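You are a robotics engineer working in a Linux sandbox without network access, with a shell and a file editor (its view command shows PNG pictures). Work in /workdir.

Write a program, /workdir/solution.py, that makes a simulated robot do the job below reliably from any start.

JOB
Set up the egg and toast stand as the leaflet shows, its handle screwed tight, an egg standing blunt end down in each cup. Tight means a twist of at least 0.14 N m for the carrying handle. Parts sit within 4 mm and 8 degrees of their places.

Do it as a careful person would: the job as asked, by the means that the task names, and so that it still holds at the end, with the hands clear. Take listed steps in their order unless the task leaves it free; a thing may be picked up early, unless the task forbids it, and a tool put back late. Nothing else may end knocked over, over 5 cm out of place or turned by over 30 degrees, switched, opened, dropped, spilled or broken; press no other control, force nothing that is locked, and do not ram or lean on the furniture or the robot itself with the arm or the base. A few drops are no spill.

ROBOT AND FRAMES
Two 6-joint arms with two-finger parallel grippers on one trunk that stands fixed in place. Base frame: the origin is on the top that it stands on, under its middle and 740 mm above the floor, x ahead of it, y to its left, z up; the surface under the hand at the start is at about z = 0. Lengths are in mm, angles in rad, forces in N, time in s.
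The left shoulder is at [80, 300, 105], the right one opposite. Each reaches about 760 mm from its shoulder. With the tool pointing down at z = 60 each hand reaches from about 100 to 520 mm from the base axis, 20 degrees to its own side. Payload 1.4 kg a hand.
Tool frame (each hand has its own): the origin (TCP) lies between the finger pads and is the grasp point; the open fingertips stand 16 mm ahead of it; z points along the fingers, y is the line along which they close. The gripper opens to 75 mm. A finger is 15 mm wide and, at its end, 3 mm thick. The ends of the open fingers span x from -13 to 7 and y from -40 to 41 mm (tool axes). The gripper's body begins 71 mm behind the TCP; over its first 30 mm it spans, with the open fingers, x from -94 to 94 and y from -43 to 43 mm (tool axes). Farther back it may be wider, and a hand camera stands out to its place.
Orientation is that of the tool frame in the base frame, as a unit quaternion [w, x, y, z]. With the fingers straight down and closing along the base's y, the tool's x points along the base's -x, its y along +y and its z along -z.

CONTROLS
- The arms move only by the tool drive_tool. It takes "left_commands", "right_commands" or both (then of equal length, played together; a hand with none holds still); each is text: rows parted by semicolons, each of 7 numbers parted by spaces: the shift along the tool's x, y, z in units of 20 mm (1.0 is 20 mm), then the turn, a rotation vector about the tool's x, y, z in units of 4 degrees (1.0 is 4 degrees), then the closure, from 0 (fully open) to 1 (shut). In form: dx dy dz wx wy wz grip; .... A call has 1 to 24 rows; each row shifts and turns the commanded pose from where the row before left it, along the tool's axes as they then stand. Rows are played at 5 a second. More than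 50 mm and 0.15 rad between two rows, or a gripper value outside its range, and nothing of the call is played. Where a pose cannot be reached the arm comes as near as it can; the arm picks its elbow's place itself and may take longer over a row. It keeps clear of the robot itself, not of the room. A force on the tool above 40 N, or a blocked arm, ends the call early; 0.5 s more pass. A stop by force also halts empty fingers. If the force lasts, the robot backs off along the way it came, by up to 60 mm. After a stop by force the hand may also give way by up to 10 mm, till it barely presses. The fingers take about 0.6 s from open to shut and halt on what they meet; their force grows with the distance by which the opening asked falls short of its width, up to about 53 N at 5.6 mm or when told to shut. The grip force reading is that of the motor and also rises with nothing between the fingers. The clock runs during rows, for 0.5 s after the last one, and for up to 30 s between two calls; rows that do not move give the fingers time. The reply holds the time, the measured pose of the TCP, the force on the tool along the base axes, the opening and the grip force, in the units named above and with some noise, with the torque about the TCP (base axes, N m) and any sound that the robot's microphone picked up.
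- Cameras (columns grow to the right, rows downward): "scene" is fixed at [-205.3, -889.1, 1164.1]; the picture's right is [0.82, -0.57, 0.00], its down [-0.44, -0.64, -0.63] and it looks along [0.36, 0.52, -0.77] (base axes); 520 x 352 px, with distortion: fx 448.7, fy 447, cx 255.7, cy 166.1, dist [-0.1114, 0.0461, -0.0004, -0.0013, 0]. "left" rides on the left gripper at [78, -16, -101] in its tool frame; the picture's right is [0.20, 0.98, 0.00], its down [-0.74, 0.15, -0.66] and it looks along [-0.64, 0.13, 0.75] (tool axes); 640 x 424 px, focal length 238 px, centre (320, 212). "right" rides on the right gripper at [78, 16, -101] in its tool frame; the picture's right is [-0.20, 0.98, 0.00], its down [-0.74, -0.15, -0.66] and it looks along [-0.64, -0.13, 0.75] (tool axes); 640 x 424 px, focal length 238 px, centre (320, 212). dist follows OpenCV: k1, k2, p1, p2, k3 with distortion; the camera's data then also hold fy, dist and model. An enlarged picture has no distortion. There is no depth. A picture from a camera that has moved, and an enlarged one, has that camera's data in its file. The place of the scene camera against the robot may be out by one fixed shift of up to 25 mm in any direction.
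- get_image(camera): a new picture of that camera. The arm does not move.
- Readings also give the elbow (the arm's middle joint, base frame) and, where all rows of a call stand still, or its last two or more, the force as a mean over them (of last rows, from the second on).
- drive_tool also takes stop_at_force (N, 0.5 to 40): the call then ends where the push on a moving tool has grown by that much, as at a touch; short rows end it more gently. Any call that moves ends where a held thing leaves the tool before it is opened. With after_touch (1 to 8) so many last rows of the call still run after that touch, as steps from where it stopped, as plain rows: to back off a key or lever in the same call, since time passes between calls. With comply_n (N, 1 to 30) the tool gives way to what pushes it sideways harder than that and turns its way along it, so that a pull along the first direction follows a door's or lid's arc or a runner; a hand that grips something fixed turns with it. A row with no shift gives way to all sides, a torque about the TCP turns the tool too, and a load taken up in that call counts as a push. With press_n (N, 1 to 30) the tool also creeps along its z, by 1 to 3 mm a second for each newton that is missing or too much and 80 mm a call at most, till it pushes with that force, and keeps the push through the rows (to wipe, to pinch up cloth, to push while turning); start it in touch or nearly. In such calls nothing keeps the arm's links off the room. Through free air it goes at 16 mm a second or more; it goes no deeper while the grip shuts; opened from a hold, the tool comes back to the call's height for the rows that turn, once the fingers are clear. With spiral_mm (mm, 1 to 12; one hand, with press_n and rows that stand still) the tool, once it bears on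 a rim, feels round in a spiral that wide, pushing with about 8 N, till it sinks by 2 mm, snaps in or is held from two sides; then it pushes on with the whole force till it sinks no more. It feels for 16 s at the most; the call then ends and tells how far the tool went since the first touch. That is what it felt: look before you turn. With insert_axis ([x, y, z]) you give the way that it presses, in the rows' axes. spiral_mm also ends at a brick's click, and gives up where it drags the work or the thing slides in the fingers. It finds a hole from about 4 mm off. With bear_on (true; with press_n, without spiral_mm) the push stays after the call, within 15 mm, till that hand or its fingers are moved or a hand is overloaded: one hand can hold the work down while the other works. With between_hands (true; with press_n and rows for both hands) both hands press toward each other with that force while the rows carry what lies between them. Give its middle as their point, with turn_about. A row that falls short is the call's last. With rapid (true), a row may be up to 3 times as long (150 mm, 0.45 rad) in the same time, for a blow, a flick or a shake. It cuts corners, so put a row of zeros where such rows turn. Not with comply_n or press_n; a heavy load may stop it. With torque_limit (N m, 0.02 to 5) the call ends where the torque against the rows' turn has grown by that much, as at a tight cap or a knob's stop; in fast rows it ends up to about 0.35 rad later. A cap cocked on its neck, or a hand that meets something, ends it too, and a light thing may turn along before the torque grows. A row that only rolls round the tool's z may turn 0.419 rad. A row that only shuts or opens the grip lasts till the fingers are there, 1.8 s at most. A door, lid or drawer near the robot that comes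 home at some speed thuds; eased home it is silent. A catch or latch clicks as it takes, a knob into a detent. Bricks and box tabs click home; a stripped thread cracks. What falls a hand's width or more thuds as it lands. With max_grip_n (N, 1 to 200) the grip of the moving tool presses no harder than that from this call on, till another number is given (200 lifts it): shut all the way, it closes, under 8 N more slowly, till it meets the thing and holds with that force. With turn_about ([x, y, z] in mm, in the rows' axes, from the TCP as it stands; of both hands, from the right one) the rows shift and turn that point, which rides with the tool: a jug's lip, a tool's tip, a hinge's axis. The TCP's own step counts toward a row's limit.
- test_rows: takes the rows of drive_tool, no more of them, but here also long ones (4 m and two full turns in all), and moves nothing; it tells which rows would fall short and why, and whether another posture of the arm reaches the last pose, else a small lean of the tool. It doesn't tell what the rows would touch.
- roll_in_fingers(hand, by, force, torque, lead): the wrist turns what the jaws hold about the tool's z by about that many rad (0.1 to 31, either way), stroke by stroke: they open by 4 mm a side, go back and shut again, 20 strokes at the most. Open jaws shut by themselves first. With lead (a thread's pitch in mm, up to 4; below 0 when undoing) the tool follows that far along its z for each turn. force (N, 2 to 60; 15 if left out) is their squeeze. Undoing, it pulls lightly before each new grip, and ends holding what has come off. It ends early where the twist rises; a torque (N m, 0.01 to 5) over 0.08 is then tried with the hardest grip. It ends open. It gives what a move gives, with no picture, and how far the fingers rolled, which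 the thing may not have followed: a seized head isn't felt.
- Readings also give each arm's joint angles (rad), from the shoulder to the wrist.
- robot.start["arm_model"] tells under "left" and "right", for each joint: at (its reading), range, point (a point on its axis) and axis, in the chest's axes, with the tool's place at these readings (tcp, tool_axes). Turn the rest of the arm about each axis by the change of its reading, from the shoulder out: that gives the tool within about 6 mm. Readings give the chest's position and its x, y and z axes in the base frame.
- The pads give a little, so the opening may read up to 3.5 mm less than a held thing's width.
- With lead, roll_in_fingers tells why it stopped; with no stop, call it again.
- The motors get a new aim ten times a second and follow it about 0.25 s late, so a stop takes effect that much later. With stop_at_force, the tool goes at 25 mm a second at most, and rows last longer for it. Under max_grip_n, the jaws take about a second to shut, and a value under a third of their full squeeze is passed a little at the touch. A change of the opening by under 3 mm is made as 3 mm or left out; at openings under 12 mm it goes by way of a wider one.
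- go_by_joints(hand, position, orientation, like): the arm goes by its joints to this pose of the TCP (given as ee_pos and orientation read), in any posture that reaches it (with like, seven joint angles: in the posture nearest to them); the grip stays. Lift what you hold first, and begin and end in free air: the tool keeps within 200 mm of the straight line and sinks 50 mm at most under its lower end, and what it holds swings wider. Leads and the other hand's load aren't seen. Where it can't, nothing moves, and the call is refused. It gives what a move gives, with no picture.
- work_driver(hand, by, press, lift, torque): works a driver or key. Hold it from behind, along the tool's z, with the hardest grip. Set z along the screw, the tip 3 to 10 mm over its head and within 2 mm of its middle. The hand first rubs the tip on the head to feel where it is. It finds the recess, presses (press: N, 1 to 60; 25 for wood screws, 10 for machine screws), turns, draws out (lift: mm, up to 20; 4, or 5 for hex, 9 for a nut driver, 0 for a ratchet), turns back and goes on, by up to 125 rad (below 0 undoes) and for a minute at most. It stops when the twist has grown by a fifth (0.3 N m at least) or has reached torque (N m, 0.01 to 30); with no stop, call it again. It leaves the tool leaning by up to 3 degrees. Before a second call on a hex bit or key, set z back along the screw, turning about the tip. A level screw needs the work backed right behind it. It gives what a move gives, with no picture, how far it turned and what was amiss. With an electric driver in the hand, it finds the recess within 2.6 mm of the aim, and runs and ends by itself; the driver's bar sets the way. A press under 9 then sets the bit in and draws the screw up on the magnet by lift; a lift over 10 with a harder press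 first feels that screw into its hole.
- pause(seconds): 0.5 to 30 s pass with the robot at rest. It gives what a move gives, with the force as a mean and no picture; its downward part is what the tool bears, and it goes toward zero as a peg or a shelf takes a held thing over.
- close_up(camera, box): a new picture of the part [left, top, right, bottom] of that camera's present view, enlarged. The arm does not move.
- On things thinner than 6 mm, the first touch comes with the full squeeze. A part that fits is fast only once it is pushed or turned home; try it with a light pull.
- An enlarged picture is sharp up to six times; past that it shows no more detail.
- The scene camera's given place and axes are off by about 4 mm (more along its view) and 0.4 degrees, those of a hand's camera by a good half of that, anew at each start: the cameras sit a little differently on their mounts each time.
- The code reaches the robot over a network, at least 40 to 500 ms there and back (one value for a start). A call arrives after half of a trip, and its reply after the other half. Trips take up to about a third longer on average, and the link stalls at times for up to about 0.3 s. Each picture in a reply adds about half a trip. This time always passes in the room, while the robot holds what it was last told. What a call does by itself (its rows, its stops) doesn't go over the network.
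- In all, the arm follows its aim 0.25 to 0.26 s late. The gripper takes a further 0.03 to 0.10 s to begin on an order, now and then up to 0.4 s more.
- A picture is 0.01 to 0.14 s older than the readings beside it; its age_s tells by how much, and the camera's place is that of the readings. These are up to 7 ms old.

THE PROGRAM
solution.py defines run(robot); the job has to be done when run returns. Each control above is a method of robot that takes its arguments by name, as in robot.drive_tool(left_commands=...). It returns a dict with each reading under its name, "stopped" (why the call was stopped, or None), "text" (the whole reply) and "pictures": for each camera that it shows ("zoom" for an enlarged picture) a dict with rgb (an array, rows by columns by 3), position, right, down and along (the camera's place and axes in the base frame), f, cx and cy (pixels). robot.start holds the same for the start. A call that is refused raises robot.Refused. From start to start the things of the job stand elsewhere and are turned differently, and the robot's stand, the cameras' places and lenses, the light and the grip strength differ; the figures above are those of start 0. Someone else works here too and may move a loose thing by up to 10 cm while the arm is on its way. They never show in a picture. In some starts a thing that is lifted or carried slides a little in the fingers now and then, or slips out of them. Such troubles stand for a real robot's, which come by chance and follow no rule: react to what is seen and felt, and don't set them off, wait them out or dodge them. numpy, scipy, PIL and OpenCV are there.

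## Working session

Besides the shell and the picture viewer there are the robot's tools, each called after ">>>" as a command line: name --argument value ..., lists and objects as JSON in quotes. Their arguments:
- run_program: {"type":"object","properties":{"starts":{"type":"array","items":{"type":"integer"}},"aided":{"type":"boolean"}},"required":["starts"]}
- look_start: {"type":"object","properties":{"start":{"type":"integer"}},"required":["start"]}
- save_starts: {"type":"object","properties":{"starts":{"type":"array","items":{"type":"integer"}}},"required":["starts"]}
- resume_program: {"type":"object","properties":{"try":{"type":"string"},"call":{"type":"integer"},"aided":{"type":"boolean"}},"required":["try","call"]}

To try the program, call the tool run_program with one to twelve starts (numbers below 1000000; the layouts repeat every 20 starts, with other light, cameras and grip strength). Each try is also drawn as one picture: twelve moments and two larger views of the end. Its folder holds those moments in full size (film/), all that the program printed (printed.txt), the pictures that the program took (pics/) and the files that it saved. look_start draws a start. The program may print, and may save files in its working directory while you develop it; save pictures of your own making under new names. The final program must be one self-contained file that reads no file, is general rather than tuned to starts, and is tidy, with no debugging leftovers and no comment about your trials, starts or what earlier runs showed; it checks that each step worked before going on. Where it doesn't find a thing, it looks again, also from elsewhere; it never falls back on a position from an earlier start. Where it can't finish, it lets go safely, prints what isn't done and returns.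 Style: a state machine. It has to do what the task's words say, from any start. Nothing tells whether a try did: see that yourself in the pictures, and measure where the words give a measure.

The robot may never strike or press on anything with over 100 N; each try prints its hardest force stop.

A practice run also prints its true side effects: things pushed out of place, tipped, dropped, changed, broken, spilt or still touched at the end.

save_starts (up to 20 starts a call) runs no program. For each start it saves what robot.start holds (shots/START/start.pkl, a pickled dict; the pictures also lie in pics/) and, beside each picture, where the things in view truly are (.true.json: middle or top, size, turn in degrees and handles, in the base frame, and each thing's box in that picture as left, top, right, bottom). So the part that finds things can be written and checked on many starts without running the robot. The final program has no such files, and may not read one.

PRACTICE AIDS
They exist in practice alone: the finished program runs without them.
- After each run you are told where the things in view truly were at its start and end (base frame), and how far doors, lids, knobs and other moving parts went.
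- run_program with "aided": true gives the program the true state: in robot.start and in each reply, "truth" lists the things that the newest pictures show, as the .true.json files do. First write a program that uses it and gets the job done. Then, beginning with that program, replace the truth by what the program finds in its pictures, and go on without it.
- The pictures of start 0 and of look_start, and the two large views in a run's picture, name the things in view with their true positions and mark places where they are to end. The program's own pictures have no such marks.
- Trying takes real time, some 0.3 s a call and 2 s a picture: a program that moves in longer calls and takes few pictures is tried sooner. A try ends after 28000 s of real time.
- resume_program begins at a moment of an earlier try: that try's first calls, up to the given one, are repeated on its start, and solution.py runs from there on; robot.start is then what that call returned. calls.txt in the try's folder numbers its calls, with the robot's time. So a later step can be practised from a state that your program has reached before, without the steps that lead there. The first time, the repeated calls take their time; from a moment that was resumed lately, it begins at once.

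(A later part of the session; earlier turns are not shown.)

```bash
cd /workdir && cat src/5_* src/6_*
```

```text
# ---------------------------------------------------------------- what the robot knows


class Setback(Exception):
    """A step did not turn out as planned."""


class NoWay(Setback):
    """An arm cannot get to a place, and has not set out."""


class Grasps:
    """Poses of the tool in a part's frame that all give the same width between the pads, each with a cost.

    The pads meet one of some points a depth ahead of the TCP, and the tool tilts by some degrees toward an azimuth.
    """

    def __init__(self, width, points, depth, tilts, best_tilt, azimuth=0.0):
        points = np.reshape(points, (-1, 3))
        index, tilt = grid(np.arange(len(points)), tilts)
        self.width = width
        self.poses = shift(points[index]) @ pointing(azimuth, tilt * DEG) @ shift(-self.contact(depth, tilt * DEG))
        self.costs = abs(tilt - best_tilt) / 30 + abs(points[index, 0]) / 40

    def contact(self, depth, tilt):
        return depth * Z


class SideGrasps(Grasps):
    """Grasps of a part that lies on its side. The depth tells how far the fingertips reach below its axis."""

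    def __init__(self, width, heights, depth, azimuth=0.0):
        tilts = [-135, -120, -105, -90, -75, *range(-62, -29, 4), 75, 90, 105, 120, 135]
        super().__init__(width, np.outer(heights, Z), depth, tilts, 0, azimuth)
        self.costs /= 3

    def contact(self, depth, tilt):
        down = np.outer(-np.sign(tilt) * np.cos(tilt), X) + np.outer(abs(np.sin(tilt)), Z)
        return np.outer(2.5 + 5.5 * np.clip(3 * down[:, 0], -1, 1), X) + FINGERTIP * Z - depth * down


def resting(shape, axis, angle):
    """The pose of a shape that is tipped over on a level surface, with its middle over the origin."""
    T = turn(axis, angle * DEG) @ shift(-shape.middle)
    return raised(T, -apply(T, np.vstack(shape.pieces))[:, 2].min())


@dataclass(eq=False)
class Kind:
    """One sort of part and how to handle it."""
    name: str
    shape: Shape
    tones: tuple        # the least and the most of its two colour tones, if it has a colour of its own
    turns: int          # in how many equal turns about its axis it looks the same
    squeeze: float
    lean: tuple         # how much it may lean and turn where it stands
    falls: tuple        # by how many degrees it tips when it falls; on a bare surface by the first
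    grasps: list
    side_grasps: Grasps

    def symmetries(self):
        return turn(Z, np.arange(self.turns) * 2 * math.pi / self.turns)


ROUND, HARD = 24, 200
KINDS = {kind.name: kind for kind in [
    Kind("handle", HANDLE, ((0.25, 0.05), (0.95, 0.65)), ROUND, HARD, (0.01, 0.01, 0.01), (88, 72),
         [Grasps(27.2, 98 * Z, 5, range(0, 41, 5), 5)], SideGrasps(27.2, [96], 9)),
    Kind("hoop", HOOP, None, 2, HARD, (0.05, 0.005, 0.012), (90, 70, 50, 30, 110, 8),
         [Grasps(4.2, HOOP.path[22:47:3], 8, range(-8, 53, 4), 0), Grasps(64.2, 45 * Z, 4, range(0, 56, 4), 0, math.pi / 2)],
         SideGrasps(64.2, [48], 2.0, math.pi / 2)),
    Kind("salt pot", SALT, ((-0.2, -0.15), (0.22, 0.3)), ROUND, 25, (0.015, 0.015, 0.01), (90,),
         [Grasps(27.4, 45 * Z, 6, range(-10, 41, 10), 10)], SideGrasps(27.4, [40], 9)),
    Kind("cup", CUP, ((-1.2, -0.7), (-0.12, -0.03)), ROUND, 20, (0.015, 0.015, 0.01), (75, 95, 180, 25),
         [Grasps(44.5, 35 * Z, 6, range(0, 33, 8), 8)], SideGrasps(44.5, [35], 10)),
    Kind("egg", EGG, ((0.1, 0.15), (0.8, 0.65)), ROUND, 11, (0.05, 0.05, 0.01), (95, 60, 25, 130, 165),
         [Grasps(40.5, 25 * Z, 8, range(0, 25, 8), 8)], SideGrasps(40.5, [24], 10)),
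    Kind("spoon", SPOON, None, 2, HARD, (0.035, 0.035, 0.05), (91, 72, 110, 50),
         [Grasps(4.0, 87 * Z, 5, range(0, 56, 5), 15)], SideGrasps(8.4, [52], 3.5, math.pi / 2))]}


@dataclass(eq=False)
class Part:
    """A part with its pose in the frame of what holds it: the table, the rack, the base or a hand."""
    kind: Kind
    frame: str
    pose: np.ndarray
    doubt: np.ndarray = None
    width: float = None

    def is_fallen(self):
        return self.frame not in SIDE and tilt_of(self.pose) > 0.3


@dataclass(eq=False)
class Seat:
    """A place for a part on the base, the rack or the table."""
    kind: Kind
    frame: str
    pose: np.ndarray
    entry: float = 0.0  # how far the part sinks from the seat's mouth
    holes: tuple = ()
    part: Part = None
    tries: int = 0
    done: bool = False


def leaflet():
    """The seats on the base in the leaflet's order."""
    def sunk(name, holes, yaw=0.0):
        return Seat(KINDS[name], "base", standing(*np.mean(holes, 0)[:2], -HOLE_DEPTH, yaw), HOLE_DEPTH, holes)

    return ([Seat(KINDS["handle"], "base", np.eye(4), STUD_HEIGHT)] + [sunk("hoop", pair, math.pi / 2) for pair in HOOP_HOLES]
            + [sunk("salt pot", [SALT_HOLE])] + [sunk("cup", [hole]) for hole in CUP_HOLES]
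            + [Seat(KINDS["egg"], "base", standing(x, y, 12), 14) for x, y, _, _ in CUP_HOLES]
            + [sunk("spoon", [hole]) for hole in SPOON_HOLES])


def rack_sockets():
    def socket(name, pose, depth, radius, legs):
        return Seat(KINDS[name], "rack", pose, depth, [(*apply(pose, [x, 0, depth]), radius) for x in legs])

    return ([socket("hoop", pose, 12, 3.5, (-30, 30)) for pose in RACK_HOOPS]
            + [socket("spoon", pose, 14, 5.5, (0,)) for pose in RACK_SPOONS])


class Arm:
    """An arm as its motors know it: the angles that it was told, those that it reads, and why they differ.

    A joint comes to rest short of its command by a sag and, against its last motion, by a drag. Both are learnt.
    The shoulder's drag grows as the arm leans out.
    """

    def __init__(self, hand, start):
        self.hand, self.closure = hand, 0.0
        self.read(start)
        self.told = self.q
        self.mount = inverse(forward(hand, self.q)) @ camera_pose(start["pictures"][hand])
        self.lag = np.column_stack([np.zeros(6), [0.005, 0.011, 0.009, 0.009, 0.009, 0.007]])
        self.lag_cov = np.tile(np.diag([0.005, 0.003]) ** 2, (6, 1, 1))

    def read(self, reply):
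        w, x, y, z = reply[f"{self.hand}_orientation"]
        self.q = backward(self.hand, twist(np.r_[reply[f"{self.hand}_ee_pos"], Rotation.from_quat([x, y, z, w]).as_rotvec()]))
        self.gap = reply[f"{self.hand}_finger_gap"]
        self.force, self.torque = np.array(reply[f"{self.hand}_force"]), np.array(reply[f"{self.hand}_torque"])

    @staticmethod
    def burden(q):
        return np.array([1, 1 + 0.9 * math.sin(q[1]), 1, 1, 1, 1])

    def commands(self, path):
        """The commands that take the joints along a path, and each joint's last sense of motion, from -1 to 1."""
        sense, commands = np.zeros(6), []
        for before, q in zip([self.q, *path], path):
            sense = np.clip(sense + (q - before) / 0.0015, -1, 1)
            commands.append(q + self.lag[:, 0] + sense * self.burden(q) * self.lag[:, 1])
        return commands, sense

    def learn_lag(self, sense, travel):
        """Takes in where a move has ended. A joint that has not followed shows only the least that its drag can be."""
        self.lag_cov += np.diag([0.003, 0.001]) ** 2 * min(1.0, 0.03 + abs(travel).max())
        for j in np.flatnonzero(abs(sense) == 1):
            h, cov = np.array([1, sense[j] * self.burden(self.q)[j]]), self.lag_cov[j]
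            surprise = np.clip(self.told[j] - self.q[j] - h @ self.lag[j], -0.015, 0.015)
            if sense[j] * surprise > 0 or abs(travel[j]) > 0.002:
                gain = cov @ h / (h @ cov @ h + 0.003 ** 2)
                self.lag[j] += gain * surprise
                self.lag_cov[j] = cov - np.outer(gain, h @ cov)


class World:
    """Where the arms, the landmarks and the parts are believed to be."""

    def __init__(self, start):
        self.calibration = Calibration()
        self.arms = {hand: Arm(hand, start) for hand in SIDE}
        self.landmarks, self.parts, self.seats = set(), [], leaflet()
        self.holders = rack_sockets()   # and the eggs' rings, once these are found
        self.last_seen, self.given_up, self.surveyed = {}, [], False

    def frame(self, name):
        if name in SIDE:
            return self.calibration.tool(name, self.arms[name].q)
        return self.calibration.landmark(name) if name in LEVELS else np.eye(4)

    def pose(self, part):
        return self.frame(part.frame) @ part.pose

    def attach(self, part, frame):
        part.frame, part.pose = frame, inverse(self.frame(frame)) @ self.pose(part)

    def held(self, hand):
        return next((part for part in self.parts if part.frame == hand), None)

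    def missing(self, kind):
        return sum(seat.kind is kind for seat in self.seats) - sum(part.kind is kind for part in self.parts)

    def forget(self, part):
        self.last_seen[part.kind.name] = self.pose(part)[:3, 3] * [1, 1, 0]
        self.vacate(part)
        self.parts.remove(part)

    def vacate(self, part):
        for seat in self.seats + self.holders:
            if seat.part is part:
                seat.part, seat.done = None, False

    def occupy(self, part):
        for seat in self.free_seats(part.kind):
            if length((self.pose(seat) - self.pose(part))[:3, 3]) < 10:
                seat.part = part

    def can_take(self, seat):
        """Whether a seat is there to be filled: an egg's only once its cup stands."""
        return seat.kind.name != "egg" or seat.frame != "base" or self.seats[self.seats.index(seat) - len(CUP_HOLES)].done

    def free_seats(self, kind):
        return [seat for seat in self.seats + self.holders if seat.kind is kind and not seat.part and self.can_take(seat)]

    def shape(self, landmark, close=False):
        """What is to be seen of a landmark; from close by, the rack's free sockets tell more than its rim."""
        holes = [hole for seat in self.seats + self.holders if seat.frame == landmark and not seat.part for hole in seat.holes]
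        if landmark == "base":
            return base_shape(holes)
        return holes_alone(holes, BRIGHTER) if close and holes else TRAY

    def bulk(self, ignoring=()):
        """Balls for the parts, the rack's sockets and the eggs' rings."""
        bulk = [placed(self.pose(part), part.kind.shape.bulk) for part in self.parts if part not in ignoring]
        for seat in self.holders if "rack" in self.landmarks else []:
            bulk += [placed(self.frame(seat.frame), balls([x, y, z - r - 3], r + 4)) for x, y, z, r in seat.holes]
            bulk += [] if seat.holes else [placed(self.pose(seat), balls(ring(16, 3, 10), 3))]
        return np.vstack([POLE] + bulk)

    def leaflet_front(self):
        """The leaflet stands behind the trays and leans away from the robot."""
        return max([self.frame(name)[0, 3] + TRAY_HALF[0] + 5 for name in self.landmarks - {"base"}], default=500.0)

    def ground(self, points):
        """The height of what lies under points."""
        height = np.zeros(points.shape[:-1])
        for name in self.landmarks:
            half, top = (BASE_HALF, BASE_TOP) if name == "base" else (TRAY_HALF, TRAY_FLOOR)
            over = (abs(apply(inverse(self.frame(name)), points)[..., :2]) < half).all(-1)
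            height = np.maximum(height, over * top)
        return height

    def sunk(self, part):
        """How much of a part's lower end is hidden in a socket, a hole or a cup, or is too near its rim to tell from it."""
        for seat in self.seats[1:] + self.holders:
            if seat.kind is part.kind:
                offset = inverse(self.pose(seat)) @ self.pose(part)
                if length(offset[:2, 3]) < 10 and tilt_of(offset) < 0.3:
                    return seat.entry + 4 - offset[2, 3]
        return -1.0

    def free_spots(self, hand, ignoring=()):
        """The two roomiest level places within an arm's easy reach."""
        spots = box(np.arange(140, self.leaflet_front() - 70, 25), np.arange(-620, 260, 25), [0])
        spots = spots[abs(length((spots - ARM_FOOT[hand])[:, :2]) - 350) < 90]
        heights = self.ground(spots[:, None] + lathe((0, 30), (0, 60), count=10))
        spots[:, 2] = heights.max(1)
        room = gaps(balls(spots, 0)[:, None], self.bulk(ignoring), 150) - 15 * np.ptp(heights, axis=1) - 4 * spots[:, 2]
        best = spots[room.argmax()]
        return best, spots[np.where(length(spots - best) > 90, room, -np.inf).argmax()]


class Hull:
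    """Convex pieces as their face planes, for a cautious measure of distance."""

    def __init__(self, pieces):
        planes = [np.unique(ConvexHull(piece).equations.round(6), axis=0) for piece in pieces]
        self.planes, self.starts = np.vstack(planes), np.cumsum([0] + [len(p) for p in planes[:-1]])

    def distance(self, points):
        return np.maximum.reduceat(points @ self.planes[:, :3].T + self.planes[:, 3], self.starts, axis=1).min(1)


FINGER_HULL = Hull(FINGER)
BODY_HULL = {hand: Hull(pieces) for hand, pieces in GRIPPER_BODY.items()}
FAR, TALLEST = 40.0, 115.0


def gaps(a, b, most=FAR):
    """The least distance between two sets of balls."""
    apart = length(a[..., :, None, :3] - b[..., None, :, :3]) - a[..., :, None, 3] - b[..., None, :, 3]
    return apart.min((-1, -2), initial=most)


class Obstacles:
    """All that one arm must keep clear of; the other arm counts at each of some heights over its present place."""

    def __init__(self, world, hand, ignoring=(), other_arm=(0,)):
        self.world, self.hand = world, hand
        other = np.vstack(arm_bulk(OTHER[hand], world.arms[OTHER[hand]].q))
        self.robot = np.vstack([POLE] + [placed(shift(height * Z), other) for height in other_arm])
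        self.bulk = np.vstack([self.robot, world.bulk([world.held(hand), *ignoring])])

    def room_clearance(self, bulk):
        points, radius = bulk[..., :3], bulk[..., 3]
        over = points[..., 2] - (self.world.ground(points) if self.world.surveyed else TALLEST)
        before = 0.87 * (self.world.leaflet_front() + 0.55 * np.minimum(points[..., 2], 260) - points[..., 0])
        return (np.minimum(over, before) - radius).min(-1)

    def gripper_clearance(self, tools, gap):
        corners = np.vstack(finger_pieces(gap) + GRIPPER_BODY[self.hand])
        may_touch = corners[:, 2] == FINGERTIP
        clear = np.minimum(self.room_clearance(placed(tools, balls(corners, -8.0 * may_touch))), FAR)
        local = apply(inverse(tools), self.bulk[:, :3])
        poses, near = np.nonzero((abs(local - [3, 0, -92]) - self.bulk[:, 3:] < np.array([105, 62, 108]) + FAR).all(-1))
        if len(near):
            points = local[poses, near]
            beside = np.column_stack([points[:, 0], abs(points[:, 1]) - gap / 2, points[:, 2]])
            distance = np.minimum(BODY_HULL[self.hand].distance(points), FINGER_HULL.distance(beside))
            np.minimum.at(clear, poses, distance - self.bulk[near, 3])
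        return clear

    def blocks(self, lines):
        """Whether anything stands in each of some lines of points."""
        distance, nearest = KDTree(self.bulk[:, :3]).query(lines)
        return (distance - self.bulk[nearest, 3] < 6).any(-1)

    def load_clearance(self, loads):
        clear = self.room_clearance(loads)
        for i, load in enumerate(loads):
            middle = load[:, :3].mean(0)
            reach = (length(load[:, :3] - middle) + load[:, 3]).max() + FAR
            clear[i] = min(clear[i], gaps(load, self.bulk[length(self.bulk[:, :3] - middle) - self.bulk[:, 3] < reach]))
        return clear

    def clearance(self, q, gap, load=None):
        """For rows of joint angles, how far the arm, its gripper and the balls of a load are from anything else."""
        tools = self.world.calibration.tool(self.hand, q)
        upper, fore, gripper = arm_bulk(self.hand, q)
        measures = [self.gripper_clearance(tools, gap), gaps(fore, self.robot), self.room_clearance(fore),
                    gaps(upper, gripper) + 10]
        if load is not None:
            measures.append(self.load_clearance(placed(tools, load)))
        return np.min(measures, axis=0)


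# ---------------------------------------------------------------- motion

PARKED = np.array([0.0, -0.35, 1.5, 1.4, 0.0, 0.0])
DETOURS = [(0, 0), (35, 0), (75, 0), (125, 0), (60, 80), (130, 130), (190, 40)]   # upward, and toward the arm's foot
MARGIN, CRUISE = 18.0, 80.0


def displaced(hand, q, offset):
    """Joint angles that move the TCP by an offset; the tool tilts outward, or else comes nearer, where it must."""
    T = shift(offset) @ forward(hand, q)
    outward = np.array([math.cos(q[0]), math.sin(q[0]), 0])
    pulls, tilts = grid(np.arange(0, 200, 25), np.arange(0, 0.7, 0.02))
    options = backward(hand, shift(np.outer(-pulls, outward)) @ turned_about(T, T[:3, 3], np.cross(outward, Z), tilts))
    options = options[(joint_room(options) > min(0.02, joint_room(q) - 0.01)) & (abs(options[:, 0] - q[0]) < 0.6)]
    return options[0] if len(options) else q


def lifted(hand, q, rise, pull=0.0):
    return displaced(hand, q, [-pull * math.cos(q[0]), -pull * math.sin(q[0]), rise])


def paced(hand, path, strides):
    """Joint angles along a dense path, about a stride of the tool apart."""
    tools = forward(hand, path)
    steps = untwist(inverse(tools[:-1]) @ tools[1:])
    run = np.r_[0, np.cumsum(np.maximum(length(steps[:, :3]), 320 * length(steps[:, 3:])) / strides + 1e-9)]
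    at = np.linspace(0, run[-1], math.ceil(run[-1]) + 1)
    return np.stack([np.interp(at, run, angles) for angles in path.T], 1)


class Router:
    """Finds an arm's way round obstacles, with a margin that may shrink only toward the way's two ends."""

    def __init__(self, obstacles, gap, load):
        self.obstacles, self.hand, self.gap, self.load = obstacles, obstacles.hand, gap, load

    def through(self, *corners):
        return paced(self.hand, np.vstack([np.linspace(a, b, 16) for a, b in zip(corners, corners[1:])]), 10)

    def clearance(self, path):
        return self.obstacles.clearance(path, self.gap, self.load)

    def best(self, paths):
        """The first of some paths that keeps its margin, or else the least cramped one."""
        rated = []
        for path in paths:
            clear, gained = self.clearance(path), 2.0 * np.arange(len(path)) - 2
            if (clear >= np.minimum(MARGIN, np.minimum(clear[0] + gained, clear[-1] + gained[::-1]))).all():
                return path
            rated.append((np.exp(-clear / 2).sum(), path))
        return min(rated, key=lambda item: item[0])[1]

    def detours(self, q, far):
        """Places over an end of a way; on a far way only those high enough to pass over small things that were moved."""
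        places = np.array([lifted(self.hand, q, *detour) for detour in DETOURS])
        under = balls(FINGERTIP * Z, 0) if self.load is None else self.load
        heights = placed(forward(self.hand, places), under)[..., 2].min(1)
        return places[heights >= min(CRUISE, heights.max())] if far else places

    def arch(self, start, goal):
        far = length((forward(self.hand, start) - forward(self.hand, goal))[:2, 3]) > 60
        outs, ins = self.detours(start, far), self.detours(goal, far)
        return self.best(sorted([self.through(start, a, b, goal) for a in outs for b in ins], key=len))

    def way_out(self, q):
        """The roomiest short path out of a tight place."""
        offsets = np.vstack([ring(20, 40, 8), ring(45, 25, 8), ring(35, 75, 8), [40 * Z, 80 * Z]])
        paths = [np.linspace(q, displaced(self.hand, q, offset), 8) for offset in offsets]
        return min(paths, key=lambda path: np.exp(-self.clearance(path) / 6) @ [0, 1, 1, 1, 1, 1, 1, 4])

    def ways(self, start, goal):
        yield self.arch(start, goal)
        out, back = self.way_out(start), self.way_out(goal)[::-1]
        for head, tail in (([start], back), (out, [goal]), (out, back)):
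            yield self.through(*head, *self.arch(head[-1], tail[0]), *tail)

    def route(self, start, goal):
        """The joint angles for each row of a move, which is slower at its ends and in tight places."""
        path = self.best(self.ways(start, goal))
        clear, ramp = self.clearance(path), 10 + 9 * np.arange(len(path) - 1)
        if clear.min() < 6: log("tight route", self.hand, clear[0], clear.min(), clear[-1])  # DEV
        if clear.min() < min(5, clear[0], clear[-1]) - 3:
            raise NoWay(f"the {self.hand} arm has no free way")
        room = 1.3 * ndimage.minimum_filter1d(clear, 3)[1:]
        return paced(self.hand, path, np.clip(np.min([room, ramp, ramp[::-1]], axis=0), 8, 38))[1:]


class Motion:
    """Moves arms and fingers. Poses are true ones, as far as the calibration knows."""

    def __init__(self, robot, world):
        self.robot, self.world, self.calibration = robot, world, world.calibration

    def take_in(self, reply):
        for hand, arm in self.world.arms.items():
            before = arm.q
            arm.read(reply)
            self.calibration.moved(hand, abs(arm.q - before))

    def relax(self, hand):
        """Tells the arm to be where it is, which also makes its command known again."""
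        arm = self.world.arms[hand]
        arm.told = np.clip(arm.q + arm.lag[:, 0], JOINT_MIN, JOINT_MAX)
        T = forward(hand, arm.told)
        x, y, z, w = Rotation.from_matrix(T[:3, :3]).as_quat().tolist()
        try:
            self.take_in(self.robot.go_by_joints(hand=hand, position=T[:3, 3].tolist(), orientation=[w, x, y, z]))
        except self.robot.Refused:
            log("relax refused")  # DEV
            arm.lag_cov[:, 0, 0] += 0.02 ** 2

    def drive(self, hand, commands, **options):
        """Plays joint commands as rows of the tool."""
        arm, rows = self.world.arms[hand], []
        commands = np.clip(commands, JOINT_MIN + 0.002, JOINT_MAX - 0.002)
        for before, q in zip([arm.told, *commands], commands):
            step = untwist(inverse(forward(hand, before)) @ forward(hand, q))
            count = 1 + int(max(length(step[:3]) / 48, length(step[3:]) / 0.145))
            tools = forward(hand, np.linspace(before, q, count + 1))
            rows.extend(untwist(inverse(tools[:-1]) @ tools[1:]) / np.repeat([20, 4 * DEG], 3))
        arm.told = commands[-1]
        for chunk in np.array_split(rows, math.ceil(len(rows) / 24)):
            text = ";".join(" ".join(f"{value:.5f}" for value in [*row, arm.closure]) for row in chunk)
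            reply = self.robot.drive_tool(**{f"{hand}_commands": text}, **options)
            self.take_in(reply)
            if reply["stopped"] or any("out of reach" in key for key in reply):
                self.relax(hand)
                raise Setback(f"the {hand} arm was stopped: {reply['stopped'] or 'out of reach'}")

    def follow(self, hand, path, free=True):
        """Takes the joints along a path; a move in free air also shows how much they lag."""
        arm = self.world.arms[hand]
        if joint_room(np.asarray(path)).min() < -0.035:
            raise Setback(f"the {hand} arm does not reach")
        before, (commands, sense) = arm.q, arm.commands(path)
        self.drive(hand, commands)
        if free:
            arm.learn_lag(sense, arm.q - before)

    def travel(self, hand, goal, gap=None):
        """Goes round obstacles to a set of joint angles, and brings empty fingers to a gap on the way."""
        arm, part = self.world.arms[hand], self.world.held(hand)
        if joint_room(goal) < -0.03:
            raise Setback(f"the {hand} arm does not reach")
        if gap is not None:
            arm.closure = 1 - gap / FULL_GAP
        elif abs(goal - arm.q).max() < (0.005 if part else 0.04):
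            return
        load = placed(part.pose, part.kind.shape.bulk) if part else None
        self.follow(hand, Router(Obstacles(self.world, hand), max(arm.gap, gap or 0), load).route(arm.q, goal))

    def line(self, hand, start, poses, stride):
        tools = []
        for a, b in zip([start, *poses], poses):
            step = untwist(inverse(a) @ b)
            count = max(1, math.ceil(max(length(step[:3]), 160 * length(step[3:])) / stride))
            tools.extend(a @ twist(np.outer(np.arange(1, count + 1) / count, step)))
        return self.calibration.joints(hand, np.array(tools))

    def slide(self, hand, *poses, stride=10.0, free=True):
        """Moves the tool along straight lines through poses."""
        self.follow(hand, self.line(hand, self.world.frame(hand), poses, stride), free)

    def rise(self, hand, height, stride=10.0, free=True):
        goal = self.calibration.tool(hand, lifted(hand, self.world.arms[hand].q, height))
        self.slide(hand, goal, stride=stride, free=free)

    def settle(self, hand, pose, tolerance, free=True):
        for _ in range(3):
            if length(self.world.frame(hand)[:3, 3] - pose[:3, 3]) <= tolerance:
                return
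            self.slide(hand, pose, stride=4, free=free)

    def ease(self, hand):
        """Takes the push off whatever the tool touches."""
        arm = self.world.arms[hand]
        self.drive(hand, [arm.q + arm.lag[:, 0]])

    def open(self, hand, gap):
        arm = self.world.arms[hand]
        arm.closure = 1 - min(gap, FULL_GAP) / FULL_GAP
        self.drive(hand, [arm.told] * 2)

    def close(self, hand, squeeze, rows=4):
        arm = self.world.arms[hand]
        arm.closure = 1.0
        self.drive(hand, [arm.q + arm.lag[:, 0]] * rows, max_grip_n=squeeze)

    def visit(self, hand, goals):
        """Goes to the first of some goals to which there is a free way. Tells whether there was one."""
        for goal in goals[:4]:
            try:
                self.travel(hand, goal)
                return True
            except NoWay:
                continue
        return False

    def is_parked(self, hand):
        return abs(self.world.arms[hand].q - PARKED).max() < 0.1

    def park(self, hand, yaw=0.0):
        self.travel(hand, PARKED + yaw * np.eye(6)[0])
```

```bash
cd /workdir && cat src/7_* 
```

```text
# ---------------------------------------------------------------- looking

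CLEAR_RAY = unit(np.array([0, -0.42, 1]))   # through the middle of what the fingers leave free of a hand's picture
BALL = lathe((-1, 0), (-0.5, 0.87), (0, 1), (0.5, 0.87), (1, 0), count=8)


def square(point, half):
    return point[0] - half, point[0] + half, point[1] - half, point[1] + half


class Eyes:
    """Takes pictures and brings what they show into the world."""

    def __init__(self, robot, world):
        self.robot, self.world, self.calibration = robot, world, world.calibration
        self.first = {camera: self.develop(camera, picture) for camera, picture in robot.start["pictures"].items()}

    def furnish(self, view, postures):
        """Gives a view its true pose and the robot's outline, for the arms' joint angles."""
        view.q, view.arms = postures.get(view.camera), []
        view.pose = self.calibration.camera(view)
        for hand, q in postures.items():
            tool, fingers = self.calibration.tool(hand, q), finger_pieces(self.world.arms[hand].gap)
            links = [ball[:3] + ball[3] * BALL for ball in np.vstack(arm_bulk(hand, q)[:2])]
            view.arms += [np.vstack(pair) for pair in zip(links, links[1:])]
            if hand == view.camera:
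                view.gripper = [apply(inverse(view.pose) @ tool, piece) for piece in fingers + [PALM]]
            else:
                view.arms += [apply(tool, piece) for piece in fingers + GRIPPER_BODY[hand]]
        return view

    def postures(self, **changed):
        return {hand: changed.get(hand, arm.q) for hand, arm in self.world.arms.items()}

    def develop(self, camera, picture):
        view = View(camera, picture)
        if camera in SIDE:
            arm = self.world.arms[camera]
            arm.q = backward(camera, view.reported @ inverse(arm.mount))
        return self.furnish(view, self.postures())

    def imagine(self, camera, **changed):
        """A view without a new picture, to work out what a camera would see."""
        view, postures = copy.copy(self.first[camera]), self.postures(**changed)
        if camera in SIDE:
            view.reported = forward(camera, postures[camera]) @ self.world.arms[camera].mount
        return self.furnish(view, postures)

    def look(self, camera, around=None):
        """A new picture, enlarged round some points if these are given."""
        if around is not None:
            view = self.imagine(camera)
            uv = np.clip(view.project(around), 0, view.size)
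            share = max((np.ptp(uv, axis=0) / view.size).max(), 1 / 6)
            if share < 0.9:
                half = share * view.size / 2
                middle = np.clip((uv.min(0) + uv.max(0)) / 2, half, view.size - half)
                frame = [int(round(value)) for value in (*(middle - half), *(middle + half))]
                return self.develop(camera, self.robot.close_up(camera=camera, box=frame)["pictures"]["zoom"])
        return self.develop(camera, self.robot.get_image(camera=camera)["pictures"][camera])

    def screen(self, view, but=None):
        view.hide([apply(self.world.pose(part), piece) for part in self.world.parts if part is not but
                   for piece in part.kind.shape.pieces])

    def share(self, view, part):
        """How much of a part's outline a view shows."""
        self.screen(view, but=part)
        return Outline(part.kind.shape.above(self.world.sunk(part)), self.world.pose(part), view).share

    def would_show(self, camera, part):
        return self.share(self.imagine(camera), part) > 0.25

    def sight(self, view, name, close=False):
        """Corrects the calibration by a landmark. Tells whether it is where it should be, or None if out of sight."""
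        self.screen(view)
        shape, pose = self.world.shape(name, close), self.world.frame(name)
        outline = Outline(shape, pose, view)
        if len(outline.uv) < 16 or shape is TRAY and outline.share < 0.3:
            return None
        fit = refine(shape, [view], pose, self.calibration.doubt(view, name))
        log("sight", name, view.camera, fit.x[:3], 1000 * fit.x[3:], fit.support, fit.count, fit=(fit, [view]))  # DEV
        if fit.support >= 0.66:
            self.calibration.learn(view, name, fit)
        return fit.support >= 0.66 or (None if fit.count < 40 else False)

    def look_at(self, camera, name, around):
        """A close view of some points with the nearest edges of a landmark, and whether that is where it should be."""
        if name not in self.world.landmarks:
            return self.look(camera, around), None
        view, pose = self.imagine(camera), self.world.frame(name)
        self.screen(view)
        outline = Outline(self.world.shape(name, close=True), pose, view)
        nearest = np.argsort(length((outline.uv - view.project(around).mean(0)) / view.size))[:50]
        view = self.look(camera, np.vstack([around, apply(pose, outline.points[nearest])]))
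        return view, self.sight(view, name, close=True)

    def orient(self, view):
        return {name: self.sight(view, name) for name in sorted(self.world.landmarks)}

    def find_landmark(self, view, name, area, yaws):
        """Looks for a landmark all over an area."""
        self.screen(view)
        shape, best = self.world.shape(name), (0.6, None, None)
        for _, pose in scan(shape, view, [standing(0, 0, LEVELS[name], yaw) for yaw in yaws], area, 2.5, 700):
            trial = copy.deepcopy(self.calibration)
            trial.put(name, pose)
            doubt = inverse(inverse(trial.doubt(view, name)) + inverse(spread([5, 5, 30], [0.2, 0.2, 0.04])))
            fit = refine(shape, [view], pose, doubt)
            score = fit.support * min(1.0, 2.5 * Outline(shape, fit.pose, view).share)
            log("  candidate", name, pose[:2, 3], yaw_of(pose) / DEG, fit.support, score)  # DEV
            best = max(best, (score, pose, fit), key=lambda item: item[0])
        _, pose, fit = best
        if fit:
            self.calibration.put(name, pose)
            self.calibration.learn(view, name, fit)
            self.world.landmarks.add(name)
            log("found", name, view.camera, self.calibration.values(name), fit.support, fit=(fit, [view]))  # DEV
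        return bool(fit)

    def follow_landmark(self, view, name):
        """Looks for a landmark round the place from which it has been moved."""
        pose = self.world.frame(name)
        return self.find_landmark(view, name, square(pose[:3, 3], 130), yaw_of(pose) + np.arange(-45, 46, 3) * DEG)

    def face_base(self, view):
        """Turns the base's frame round if the salt pot's hole shows on its other side. Tells if the view settles that."""
        hole = holes_alone([SALT_HOLE], ONTO_WOOD)
        self.screen(view)
        here, opposite = (refine(hole, [view], self.world.frame("base") @ turn(Z, yaw), spread(0.5, 0.002), np.zeros(6))
                          for yaw in (0, math.pi))
        log("face", here.support, here.count, opposite.support, opposite.count)  # DEV
        if min(here.count, opposite.count) < 24 or abs(here.support - opposite.support) < 0.4:
            return False
        if opposite.support > here.support:
            self.calibration.state[self.calibration.slots["base"][2]] += math.pi
        return True

    def is_like(self, kind, fit, view):
        """Whether a fit has the colour of a kind of part."""
        body = kind.shape.pieces[-1]
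        colour = view.colour(apply(fit.pose, (body[::5] + body.mean(0)) / 2))
        return not kind.tones or colour is not None and (np.clip(colour[1:], *kind.tones) == colour[1:]).all()

    def is_new(self, pose, kind, others=()):
        """Whether a pose is apart from the known parts and from other poses."""
        taken = [apply(self.world.pose(part), part.kind.shape.middle) for part in self.world.parts]
        taken += [apply(other, kind.shape.middle) for other in others]
        return all(length(point - apply(pose, kind.shape.middle)) > (28 if kind.tones else 12) for point in taken)

    def find_standing(self, view, kind, area):
        """Fits of upright parts of a kind in an area, other than those already known, the clearest first."""
        self.screen(view)
        fits = []
        for _, pose in scan(kind.shape, view, [standing(0, 0, TRAY_FLOOR)], area, tile=90, keep=12):
            ray = pose[:3, 3] - view.pose[:3, 3]
            pose[:3, 3] += ray / ray[2] * (self.world.ground(pose[:3, 3]) - TRAY_FLOOR)
            fit = refine(kind.shape, [view], pose, spread([3, 3, 0.7], 0.01), np.zeros(6))
            if (fit.support >= 0.76 and self.is_like(kind, fit, view) and Outline(kind.shape, fit.pose, view).share > 0.55
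                    and self.is_new(fit.pose, kind, [other.pose for other in fits])):
                log("found", kind.name, view.camera, fit.pose[:3, 3], fit.support, fit=(fit, [view]))  # DEV
                fits.append(fit)
        return sorted(fits, key=lambda fit: -fit.support)

    def find_fallen(self, views, kind, area):
        """The best fit, borne out by several views, of a part that lies or leans anyhow in an area; or None."""
        shape, rated = kind.shape, [(0.68, None)]
        attitudes = [standing(0, 0, TRAY_RIM, yaw * DEG) @ resting(shape, X, fall)
                     for fall in kind.falls for yaw in range(0, 360, 8 if shape.middle[2] > 40 else 20)]
        for view in views:
            view.pose = self.calibration.camera(view)
            self.screen(view)
        for view in views:
            for _, pose in scan(shape, view, attitudes, area, tile=100, keep=6):
                ray = unit(apply(inverse(pose), view.pose[:3, 3]) - shape.middle)
                doubt = spread(3, [0.15, 0.15, 0.2 if kind.turns < ROUND else 0.01], shift(shape.middle))
                fit = refine(shape, views, pose, doubt + np.pad(15 ** 2 * np.outer(ray, ray), (0, 3)))
                if fit.support > 0.45:
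                    fit = refine(shape, views, fit.pose, doubt / 2)
                    shares = sorted(Outline(shape, fit.pose, other).share for other in views)
                    log("  fallen?", kind.name, apply(fit.pose, shape.middle), tilt_of(fit.pose) / DEG, fit.supports, np.array(shares), [self.is_like(kind, fit, other) for other in views], fit=(fit, views))  # DEV
                    if shares[-2] > 0.3 and self.is_new(fit.pose, kind) and any(self.is_like(kind, fit, v) for v in views):
                        rated.append((fit.support * min(1.0, 0.4 + shares[-1]), fit))
        return max(rated, key=lambda item: item[0])[1]

    def refit(self, part, views, *doubts, support=0.55):
        """Corrects a part's pose within the first doubt, or within a later one if that fits clearly better.

        Tells whether the part is there, or None if it is out of sight.
        """
        pose = self.world.pose(part)
        shape = part.kind.shape.above(self.world.sunk(part))
        for view in views:
            view.pose = self.calibration.camera(view)
            self.screen(view, but=part)
        fits = [refine(shape, views, pose, doubt) for doubt in doubts]
        fit = fits[np.argmax([fit.support * min(1, fit.count / (0.7 * fits[0].count + 1)) - 0.07 * i for i, fit in enumerate(fits)])]
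        log("refit", part.kind.name, part.frame, fit.x[:3], 1000 * fit.x[3:], fit.supports, fit.counts.tolist(), "sd", np.sqrt(np.diag(fit.cov))[:3], fit=(fit, views))  # DEV
        if fit.count < 15:
            return None
        if fit.support >= support:
            part.pose, part.doubt = part.pose @ twist(fit.x), fit.cov
        return fit.support >= support

    def viewpoints(self, hand, target, distance, side, roll=None, count=1):
        """Joint angles at which a hand's camera sees a target from about this distance and from about this side."""
        ahead = bearing(target - ARM_FOOT[hand])
        azimuths, tilts, rolls, ranges = grid(ahead + np.arange(-90, 91, 15) * DEG, np.arange(5, 86, 10) * DEG,
                                              np.arange(-180, 180, 15) * DEG, [0.8, 1.0, 1.25, 1.55])
        tools = pointing(azimuths, tilts, rolls)
        cameras = tools @ self.world.arms[hand].mount
        rays = cameras[:, :3, :3] @ CLEAR_RAY
        tools[:, :3, 3] = target - distance * ranges[:, None] * rays - cameras[:, :3, 3]
        q = self.calibration.joints(hand, tools)
        cost = length(rays + unit(side)) + 0.8 * abs(np.log(ranges)) + 0.06 * length(q - self.world.arms[hand].q)
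        if roll is not None:
            cost += 0.4 * abs(q[:, 5] - roll)
        order = [i for i in np.argsort(cost) if joint_room(q[i]) > 0.02]
        obstacles, found = Obstacles(self.world, hand, other_arm=(0, 70)), []
        for start in range(0, min(len(order), 1200), 40):
            some = q[order[start:start + 40]]
            found.extend(some[obstacles.clearance(some, FULL_GAP) > 28])
            if len(found) >= count:
                break
        return found[:count]

    def vantages(self, hand, part):
        """Joint angles at which a hand's camera sees a part; first those that add the most to what is known of it."""
        pose, shape, rated = self.world.pose(part), part.kind.shape, []
        for side in ring(1, 0.8, 10):
            for q in self.viewpoints(hand, apply(pose, shape.middle / 2), 230, side, count=2):
                view = self.imagine(hand, **{hand: q})
                self.screen(view, but=part)
                outline = Outline(shape, pose, view)
                if outline.share > 0.3 and view.shows(pose[None, :3, 3])[0] and unit((view.pose - pose)[:3, 3])[2] > 0.35:
                    cov = inverse(inverse(part.doubt) + outline.slope.T @ outline.slope)
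                    rated.append((np.trace(cov[:3, :3]) / outline.share, q))
        return [q for _, q in sorted(rated, key=lambda item: item[0])]
```

```bash
cd /workdir && cat src/8_*
```

```text
# ---------------------------------------------------------------- handling parts

HOVER = 2.5
TIGHT = 0.27    # N m beyond what the running thread takes
THREAD_START = 4.0
TAKING_SLACK, LEAVING_SLACK = 16.0, 8.0
TOO_AWKWARD = 8.0
NUDGES = [(0, 0, 0), (0, 0, 0), (0, 1, 0), (0, -1, 0), (1, 0, 0), (-1, 0, 0)]   # of the aim, after each miss


def opening(width, slack):
    return min(width + slack, FULL_GAP)


def headroom(kind, pose, tools):
    """How far the tool must rise for its fingers to be clear of a part."""
    return (placed(pose, kind.shape.bulk) @ [0, 0, 1, 1]).max() + 22 - tools[..., 2, 3] + 15 * (tilt_of(pose) > 0.3)


@dataclass(eq=False)
class Plan:
    """Which hand takes which part, with the tool at which pose in the part's frame, and to which seat."""
    cost: float
    hand: str
    part: Part
    grasp: np.ndarray
    width: float
    seat: Seat


class Hands:
    """Picks parts up and puts them into seats. A goal is a seat with the very turn that the held part is to get."""

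    def __init__(self, world, motion, eyes):
        self.world, self.motion, self.eyes, self.calibration = world, motion, eyes, world.calibration

    # ---- choosing a grasp

    def costs(self, hand, part, pose, grasps, gap):
        """How awkward it is to take or leave a part at a pose with each of some grasps; infinite if impossible."""
        tools = (pose @ grasps).reshape(-1, 4, 4)
        costs, rise = np.full(len(tools), np.inf), headroom(part.kind, pose, tools)
        path = [self.calibration.joints(hand, raised(tools, rise * share)) for share in (0, 0.25, 0.6, 1)]
        room = np.minimum(joint_room(path[0]), joint_room(path[2]))
        able = np.flatnonzero((room > 0) & (joint_room(path[3]) > -0.02) & (tools[:, 2, 2] < -0.4))
        if len(able):
            obstacles = Obstacles(self.world, hand, ignoring=[part], other_arm=())
            clear = np.min([obstacles.clearance(q[able], gap) for q in path], axis=0)
            reach = length(tools[able, :3, 3] - ARM_FOOT[hand])
            sight_lines = np.linspace(apply(pose, 14 * Z), apply(tools[able], CAMERA_PLACE[hand]), 16, axis=1)[:, 2:]
            awkward = (9 * np.exp(-room[able] / 0.035) + 5 * np.exp(-clear / 4.5) + np.exp(-clear / 15)
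                       + (reach / 500) ** 2 + abs(path[0][able, 4:]) @ [0.6, 0.1] + 0.6 * obstacles.blocks(sight_lines))
            costs[able] = np.where(clear > -3, awkward, np.inf)
            DEV["cost"] = room[able], clear, reach  # DEV
        return costs.reshape(grasps.shape[:-2])

    def plans(self, hand, parts, seat):
        """For each part the best ways of taking it that also suit a seat."""
        kind, goal = seat.kind, self.world.pose(seat)
        for family in kind.grasps + [kind.side_grasps] * any(part.is_fallen() for part in parts):
            grasps = kind.symmetries() @ family.poses[:, None]
            leaving = self.costs(hand, parts[0], goal, grasps, opening(family.width, LEAVING_SLACK)).min(1)
            able = leaving < TOO_AWKWARD
            for part in parts if able.any() else []:
                taking = self.costs(hand, part, self.world.pose(part), grasps[able], opening(family.width, TAKING_SLACK))
                total = np.where(taking < TOO_AWKWARD, taking + (family.costs + 1.5 * leaving)[able, None], np.inf)
                if np.isfinite(total.min()):
                    yield Plan(total.min(), hand, part, grasps[able].reshape(-1, 4, 4)[total.argmin()], family.width, seat)

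    def best_plan(self, parts, seat):
        return min((plan for hand in SIDE for plan in self.plans(hand, parts, seat)), key=lambda plan: plan.cost, default=None)

    def aim(self, hand, seat):
        """Of the turns in which the held part fits a seat, the one that suits the arm best: its cost and the goal."""
        part, turns = self.world.held(hand), seat.kind.symmetries()
        costs = self.costs(hand, part, self.world.pose(seat), turns @ inverse(part.pose), part.width)
        return costs.min(), replace(seat, pose=seat.pose @ turns[costs.argmin()])

    # ---- taking

    def looseness(self, part):
        """The covariance of a part's play where it stands or lies."""
        if part.is_fallen():
            return spread(0.7, 0.03, shift(part.kind.shape.middle))
        return spread(0.5, part.kind.lean, shift(max(self.world.sunk(part), 0) / 2 * Z))

    def spot(self, view, part, distance):
        """Sees whether a part is still about where it was, and where exactly."""
        doubt = self.calibration.doubt(view, part.frame, part.pose) + self.looseness(part)
        level = turn(-untwist(self.world.pose(part))[3:])
        return self.eyes.refit(part, [view], *(doubt + spread([d, d, 0.3], 0.005, level) for d in (0.4 * distance, distance)))

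    def is_undisturbed(self, hand, part, distance):
        """Looks whether a part, and the loose ones near it, are still where they were."""
        view = self.eyes.look(hand)
        self.eyes.orient(view)
        near = [other for other in self.world.parts if other.frame == "table" and other is not part
                and length((other.pose - self.world.pose(part))[:2, 3]) < 160 and self.eyes.share(view, other) > 0.8]
        gone = [other for other in [part] + near if self.spot(view, other, distance) is False]
        for other in gone:
            self.world.forget(other)
        return not gone

    def reach_for(self, plan):
        """Brings the open fingers round a part."""
        world, motion, hand, part = self.world, self.motion, plan.hand, plan.part
        rise = headroom(part.kind, world.pose(part), world.pose(part) @ plan.grasp)
        above = self.calibration.joints(hand, raised(world.pose(part) @ plan.grasp, rise))
        motion.travel(hand, above, gap=opening(plan.width, TAKING_SLACK))
        if self.is_undisturbed(hand, part, 5):
            motion.slide(hand, raised(world.pose(part) @ plan.grasp, rise - 3), world.pose(part) @ plan.grasp, stride=7)
            if self.is_undisturbed(hand, part, 3):
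                motion.settle(hand, world.pose(part) @ plan.grasp, 2.0, free=not part.is_fallen())
                return
        raise Setback(f"the {part.kind.name} or a part near it is not where it was")

    def pick(self, plan):
        """Takes a part and lifts it."""
        world, motion, hand, part = self.world, self.motion, plan.hand, plan.part
        self.reach_for(plan)
        if part.is_fallen():
            motion.slide(hand, raised(world.pose(part) @ plan.grasp, -3), stride=2, free=False)
        world.vacate(part)
        world.attach(part, hand)
        part.width = plan.width
        motion.close(hand, part.kind.squeeze)
        log("gripped", part.kind.name, world.arms[hand].gap, untwist(part.pose @ plan.grasp)[:3])  # DEV
        self.centre(part)
        self.check_grip(hand)
        motion.rise(hand, 30, stride=6, free=False)
        dev_drop(self, hand, "lift")  # DEV
        self.check_grip(hand)

    def centre(self, part):
        """The closing fingers bring a part's axis into their middle plane, and a flat part's face too."""
        _, face, axis = part.pose[:3, :3].T
        facing = face * np.sign(face[1]) if part.width < 6 else unit(Y - axis[1] * axis)
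        pose = turn(np.cross(facing, Y)) @ part.pose
        part.pose = shift(-pose[1, 3] * Y) @ pose
        part.doubt = self.slip(part, 1.0) + (spread(2, 0.02) if part.doubt is None else part.doubt)

    def slip(self, part, size):
        """The covariance of a part's sliding in the fingers."""
        wobble = 0.06 if part.kind.name == "egg" else 0.015
        return size ** 2 * spread([1.5, 0.6, 1.5], [wobble, 0.05, wobble], inverse(part.pose) @ shift(6 * Z))

    def check_grip(self, hand, part=None):
        part = part or self.world.held(hand)
        if abs(self.world.arms[hand].gap - part.width) > 2.2 + 0.06 * part.width:
            raise Setback(f"the {part.kind.name} is not in the fingers as it should be")

    # ---- seating

    def gauge(self, hand, goal, slip=0.3):
        """Measures the held part against its goal, with each camera that sees it. Tells if one of them saw the seat."""
        part, world, eyes = self.world.held(hand), self.world, self.eyes
        mouth = apply(world.pose(goal), box((-45, 45), (-45, 45), [goal.entry]))
        around = np.vstack([mouth, apply(world.pose(part), part.kind.shape.corners)])
        cameras = [hand] + [camera for camera in (OTHER[hand], "scene") if eyes.would_show(camera, part)]
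        views, seen = zip(*(eyes.look_at(camera, goal.frame, around) for camera in cameras))
        if False in seen and True not in seen:
            raise Setback(f"the {goal.frame} is not where it was")
        views = [view for view, anchored in zip(views, seen) if anchored or view.camera == hand]
        if eyes.refit(part, views, *(part.doubt + self.slip(part, size) for size in (slip, 3.0))) is False:
            if not eyes.refit(part, views, self.slip(part, 7.0), self.slip(part, 7.0)):
                raise Setback(f"the {part.kind.name} does not show in the fingers")
        return True in seen

    def tool_for(self, hand, goal, height):
        """The tool's pose that holds the part this high over its goal."""
        return raised(self.world.pose(goal) @ inverse(self.world.held(hand).pose), height)

    def offset(self, hand, goal):
        """The held part's twist from its goal."""
        return untwist(inverse(self.world.pose(goal)) @ self.world.pose(self.world.held(hand)))

    def miss(self, hand, goal):
        """How far the held part's feet are beside their holes."""
        x = self.offset(hand, goal)
        return math.hypot(x[0], abs(x[1]) + (30 * abs(x[5]) if goal.kind.name == "hoop" else 0))

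    def carry(self, hand, seat):
        """Brings the held part over a seat, and gives its goal there."""
        part = self.world.held(hand)
        self.eyes.refit(part, [self.eyes.look(hand)], part.doubt, part.doubt + self.slip(part, 4.0), support=0.7)
        for _ in range(3):
            cost, goal = self.aim(hand, seat)
            if not np.isfinite(cost):
                break
            tool = self.tool_for(hand, goal, seat.entry + 16)
            self.motion.travel(hand, self.calibration.joints(hand, tool))
            dev_drop(self, hand, "carry")  # DEV
            self.check_grip(hand)
            self.gauge(hand, goal, 1.0)
            change = untwist(inverse(tool) @ self.tool_for(hand, goal, seat.entry + 16))
            if length(change[:3]) < 6 and length(change[3:]) < 0.12:
                return goal
        raise Setback(f"the {seat.kind.name} cannot be seated as it is held")

    def watch(self, hand, goal):
        """Has the other hand look on, unless it does already."""
        other = OTHER[hand]
        if self.motion.is_parked(other) and self.motion.visit(other, self.eyes.vantages(other, self.world.held(hand))):
            log("watch", self.world.arms[other].q)  # DEV
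            self.gauge(hand, goal, 1.0)

    def line_up(self, hand, goal, height):
        """Comes down to a height over the goal till the joints, which move in little jerks, stop near enough."""
        for attempt in range(5):
            if self.offset(hand, goal)[2] < height + 3:
                self.motion.slide(hand, self.tool_for(hand, goal, height + 5), stride=4)
            self.motion.slide(hand, self.tool_for(hand, goal, height), stride=2.5)
            log("  lined", self.offset(hand, goal)[:3], 1000 * self.offset(hand, goal)[3:])  # DEV
            if self.miss(hand, goal) < 0.7 + 0.1 * attempt:
                return

    def insert(self, hand, goal):
        """Lowers the held part into the mouth of its seat, anew where it meets the rim."""
        sure, misses = goal.kind.name != "hoop", 0
        for attempt in range(8):
            aim = replace(goal, pose=goal.pose @ shift(NUDGES[misses % len(NUDGES)]))
            if not sure:
                self.watch(hand, goal)
            self.line_up(hand, aim, goal.entry + HOVER)
            sure = self.gauge(hand, goal) and attempt < 2
            log("hover", self.offset(hand, goal)[:3], 1000 * self.offset(hand, goal)[3:])  # DEV
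            if self.miss(hand, aim) > 1.1 + 0.1 * attempt:
                continue
            self.motion.slide(hand, self.tool_for(hand, aim, goal.entry - 7), stride=2, free=False)
            log("tap", self.offset(hand, goal)[:3], 1000 * self.offset(hand, goal)[3:], self.world.arms[hand].force)  # DEV
            if self.offset(hand, goal)[2] < goal.entry - 3:
                return
            self.motion.slide(hand, self.tool_for(hand, goal, goal.entry + HOVER + 6), stride=4, free=False)
            sure, misses = False, misses + 1
        raise Setback(f"the {goal.kind.name} does not go in")

    def push_home(self, hand, goal):
        """Slides the held part down its seat, and sees that it has come to the height at which it should rest."""
        rest = THREAD_START if goal.kind.name == "handle" else 0.0
        for attempt in range(3):
            self.motion.slide(hand, self.tool_for(hand, goal, rest - 1.5 - 2 * attempt), stride=3, free=False)
            log("home", self.offset(hand, goal)[:3], 1000 * self.offset(hand, goal)[3:], self.world.arms[hand].force)  # DEV
            if not rest + 1.5 < self.offset(hand, goal)[2] < rest + 8:
                break
        self.motion.ease(hand)
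        self.gauge(hand, goal, 1.0)
        log("rests", self.offset(hand, goal)[:3], 1000 * self.offset(hand, goal)[3:])  # DEV
        if self.offset(hand, goal)[2] > (2 * rest + goal.entry) / 3 + 0.5 or self.miss(hand, goal) > 4:
            raise Setback(f"the {goal.kind.name} does not go home")

    def set_down(self, hand, goal):
        """Lowers the held part onto the table."""
        self.motion.slide(hand, self.tool_for(hand, goal, goal.entry + 4), stride=4)
        self.motion.slide(hand, self.tool_for(hand, goal, -3), stride=2, free=False)
        self.motion.ease(hand)

    def lay_aside(self, hand):
        """Puts the held part down in a free place, however it is held."""
        world, motion, part = self.world, self.motion, self.world.held(hand)
        spot = world.free_spots(hand, [part])[0]
        tool = shift(spot) @ pointing(bearing(spot - ARM_FOOT[hand]), 0.2)
        under = (placed(tool @ part.pose, part.kind.shape.bulk) @ [0, 0, 1, -1]).min()
        tool = raised(tool, max(spot[2] - under, FINGERTIP + 3))
        motion.travel(hand, self.calibration.joints(hand, raised(tool, 30)))
        motion.slide(hand, tool, stride=3, free=False)
        self.release(hand, "table")
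        motion.rise(hand, 60)
        world.forget(part)

    def release(self, hand, frame):
        """Lets the held part go."""
        part = self.world.held(hand)
        self.world.attach(part, frame)
        self.motion.open(hand, opening(part.width, LEAVING_SLACK))

    def withdraw(self, hand, part):
        self.motion.rise(hand, headroom(part.kind, self.world.pose(part), self.world.frame(hand)), stride=7)

    def examine(self, part, cameras):
        """Measures a part that was put down. Tells whether it is there, or None if no camera shows its place."""
        around = apply(self.world.pose(part), np.vstack([box((-50, 50), (-50, 50), [10]), part.kind.shape.corners]))
        views = [self.eyes.look_at(camera, part.frame, around) for camera in cameras if self.eyes.would_show(camera, part)]
        return self.measure(part, [view for view, anchored in views if anchored is not False])

    def measure(self, part, views):
        return self.eyes.refit(part, views, self.looseness(part) + spread([0.3, 0.3, 1.5], 0.01),
                               4 * self.looseness(part) + spread(3, 0.03))

    # ---- screwing

    def stroke(self, hand, part):
        """The grasps of the handle's knob in the longest clockwise stroke that a hand can make."""
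        upright = self.world.frame("base") @ shift(part.pose[2, 3] * Z)
        ahead = bearing(upright[:3, 3] - ARM_FOOT[hand]) - yaw_of(upright)
        strokes = turn(Z, ahead + np.arange(1.82, -1.83, -0.14)) @ part.kind.grasps[0].poses[1:, None]
        able = joint_room(self.calibration.joints(hand, upright @ strokes)) > 0.05
        best = np.argmax(able.sum(1) - np.arange(len(able)))
        return strokes[best, able[best]]

    def wind_back(self, hand, part, stroke):
        """Takes the open fingers round the knob to the start of a stroke."""
        tools = self.world.frame("base") @ shift(part.pose[2, 3] * Z) @ stroke
        nearest = length(untwist(inverse(self.world.frame(hand)) @ tools)[:, 3:]).argmin()
        self.motion.open(hand, opening(part.width, TAKING_SLACK))
        self.motion.follow(hand, self.calibration.joints(hand, tools[nearest::-1]))

    def wind_on(self, hand, part, stroke, twists):
        """Turns the handle through a stroke, noting the twists that it takes. Tells whether it has become tight."""
        arm, height = self.world.arms[hand], part.pose[2, 3]
        tools = self.world.frame("base") @ shift(height * Z) @ stroke
        self.motion.settle(hand, tools[0], 2.0)
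        self.motion.close(hand, part.kind.squeeze)
        self.check_grip(hand, part)
        path, stiff = self.calibration.joints(hand, raised(tools[1:], -2.5)), 0
        while len(path) and stiff < 2:
            rows = 1 if stiff else 2 if height < 0.9 else 4 if height < 1.8 else 13
            self.motion.follow(hand, path[:rows], free=False)
            path = path[rows:]
            running = np.median(twists) if len(twists) > 3 else 0.12
            stiff = stiff + 1 if arm.torque[2] - running > TIGHT else 0
            twists.append(arm.torque[2])
        log("stroke", height, np.array(twists[-9:]))  # DEV
        self.motion.ease(hand)
        return stiff == 2
```

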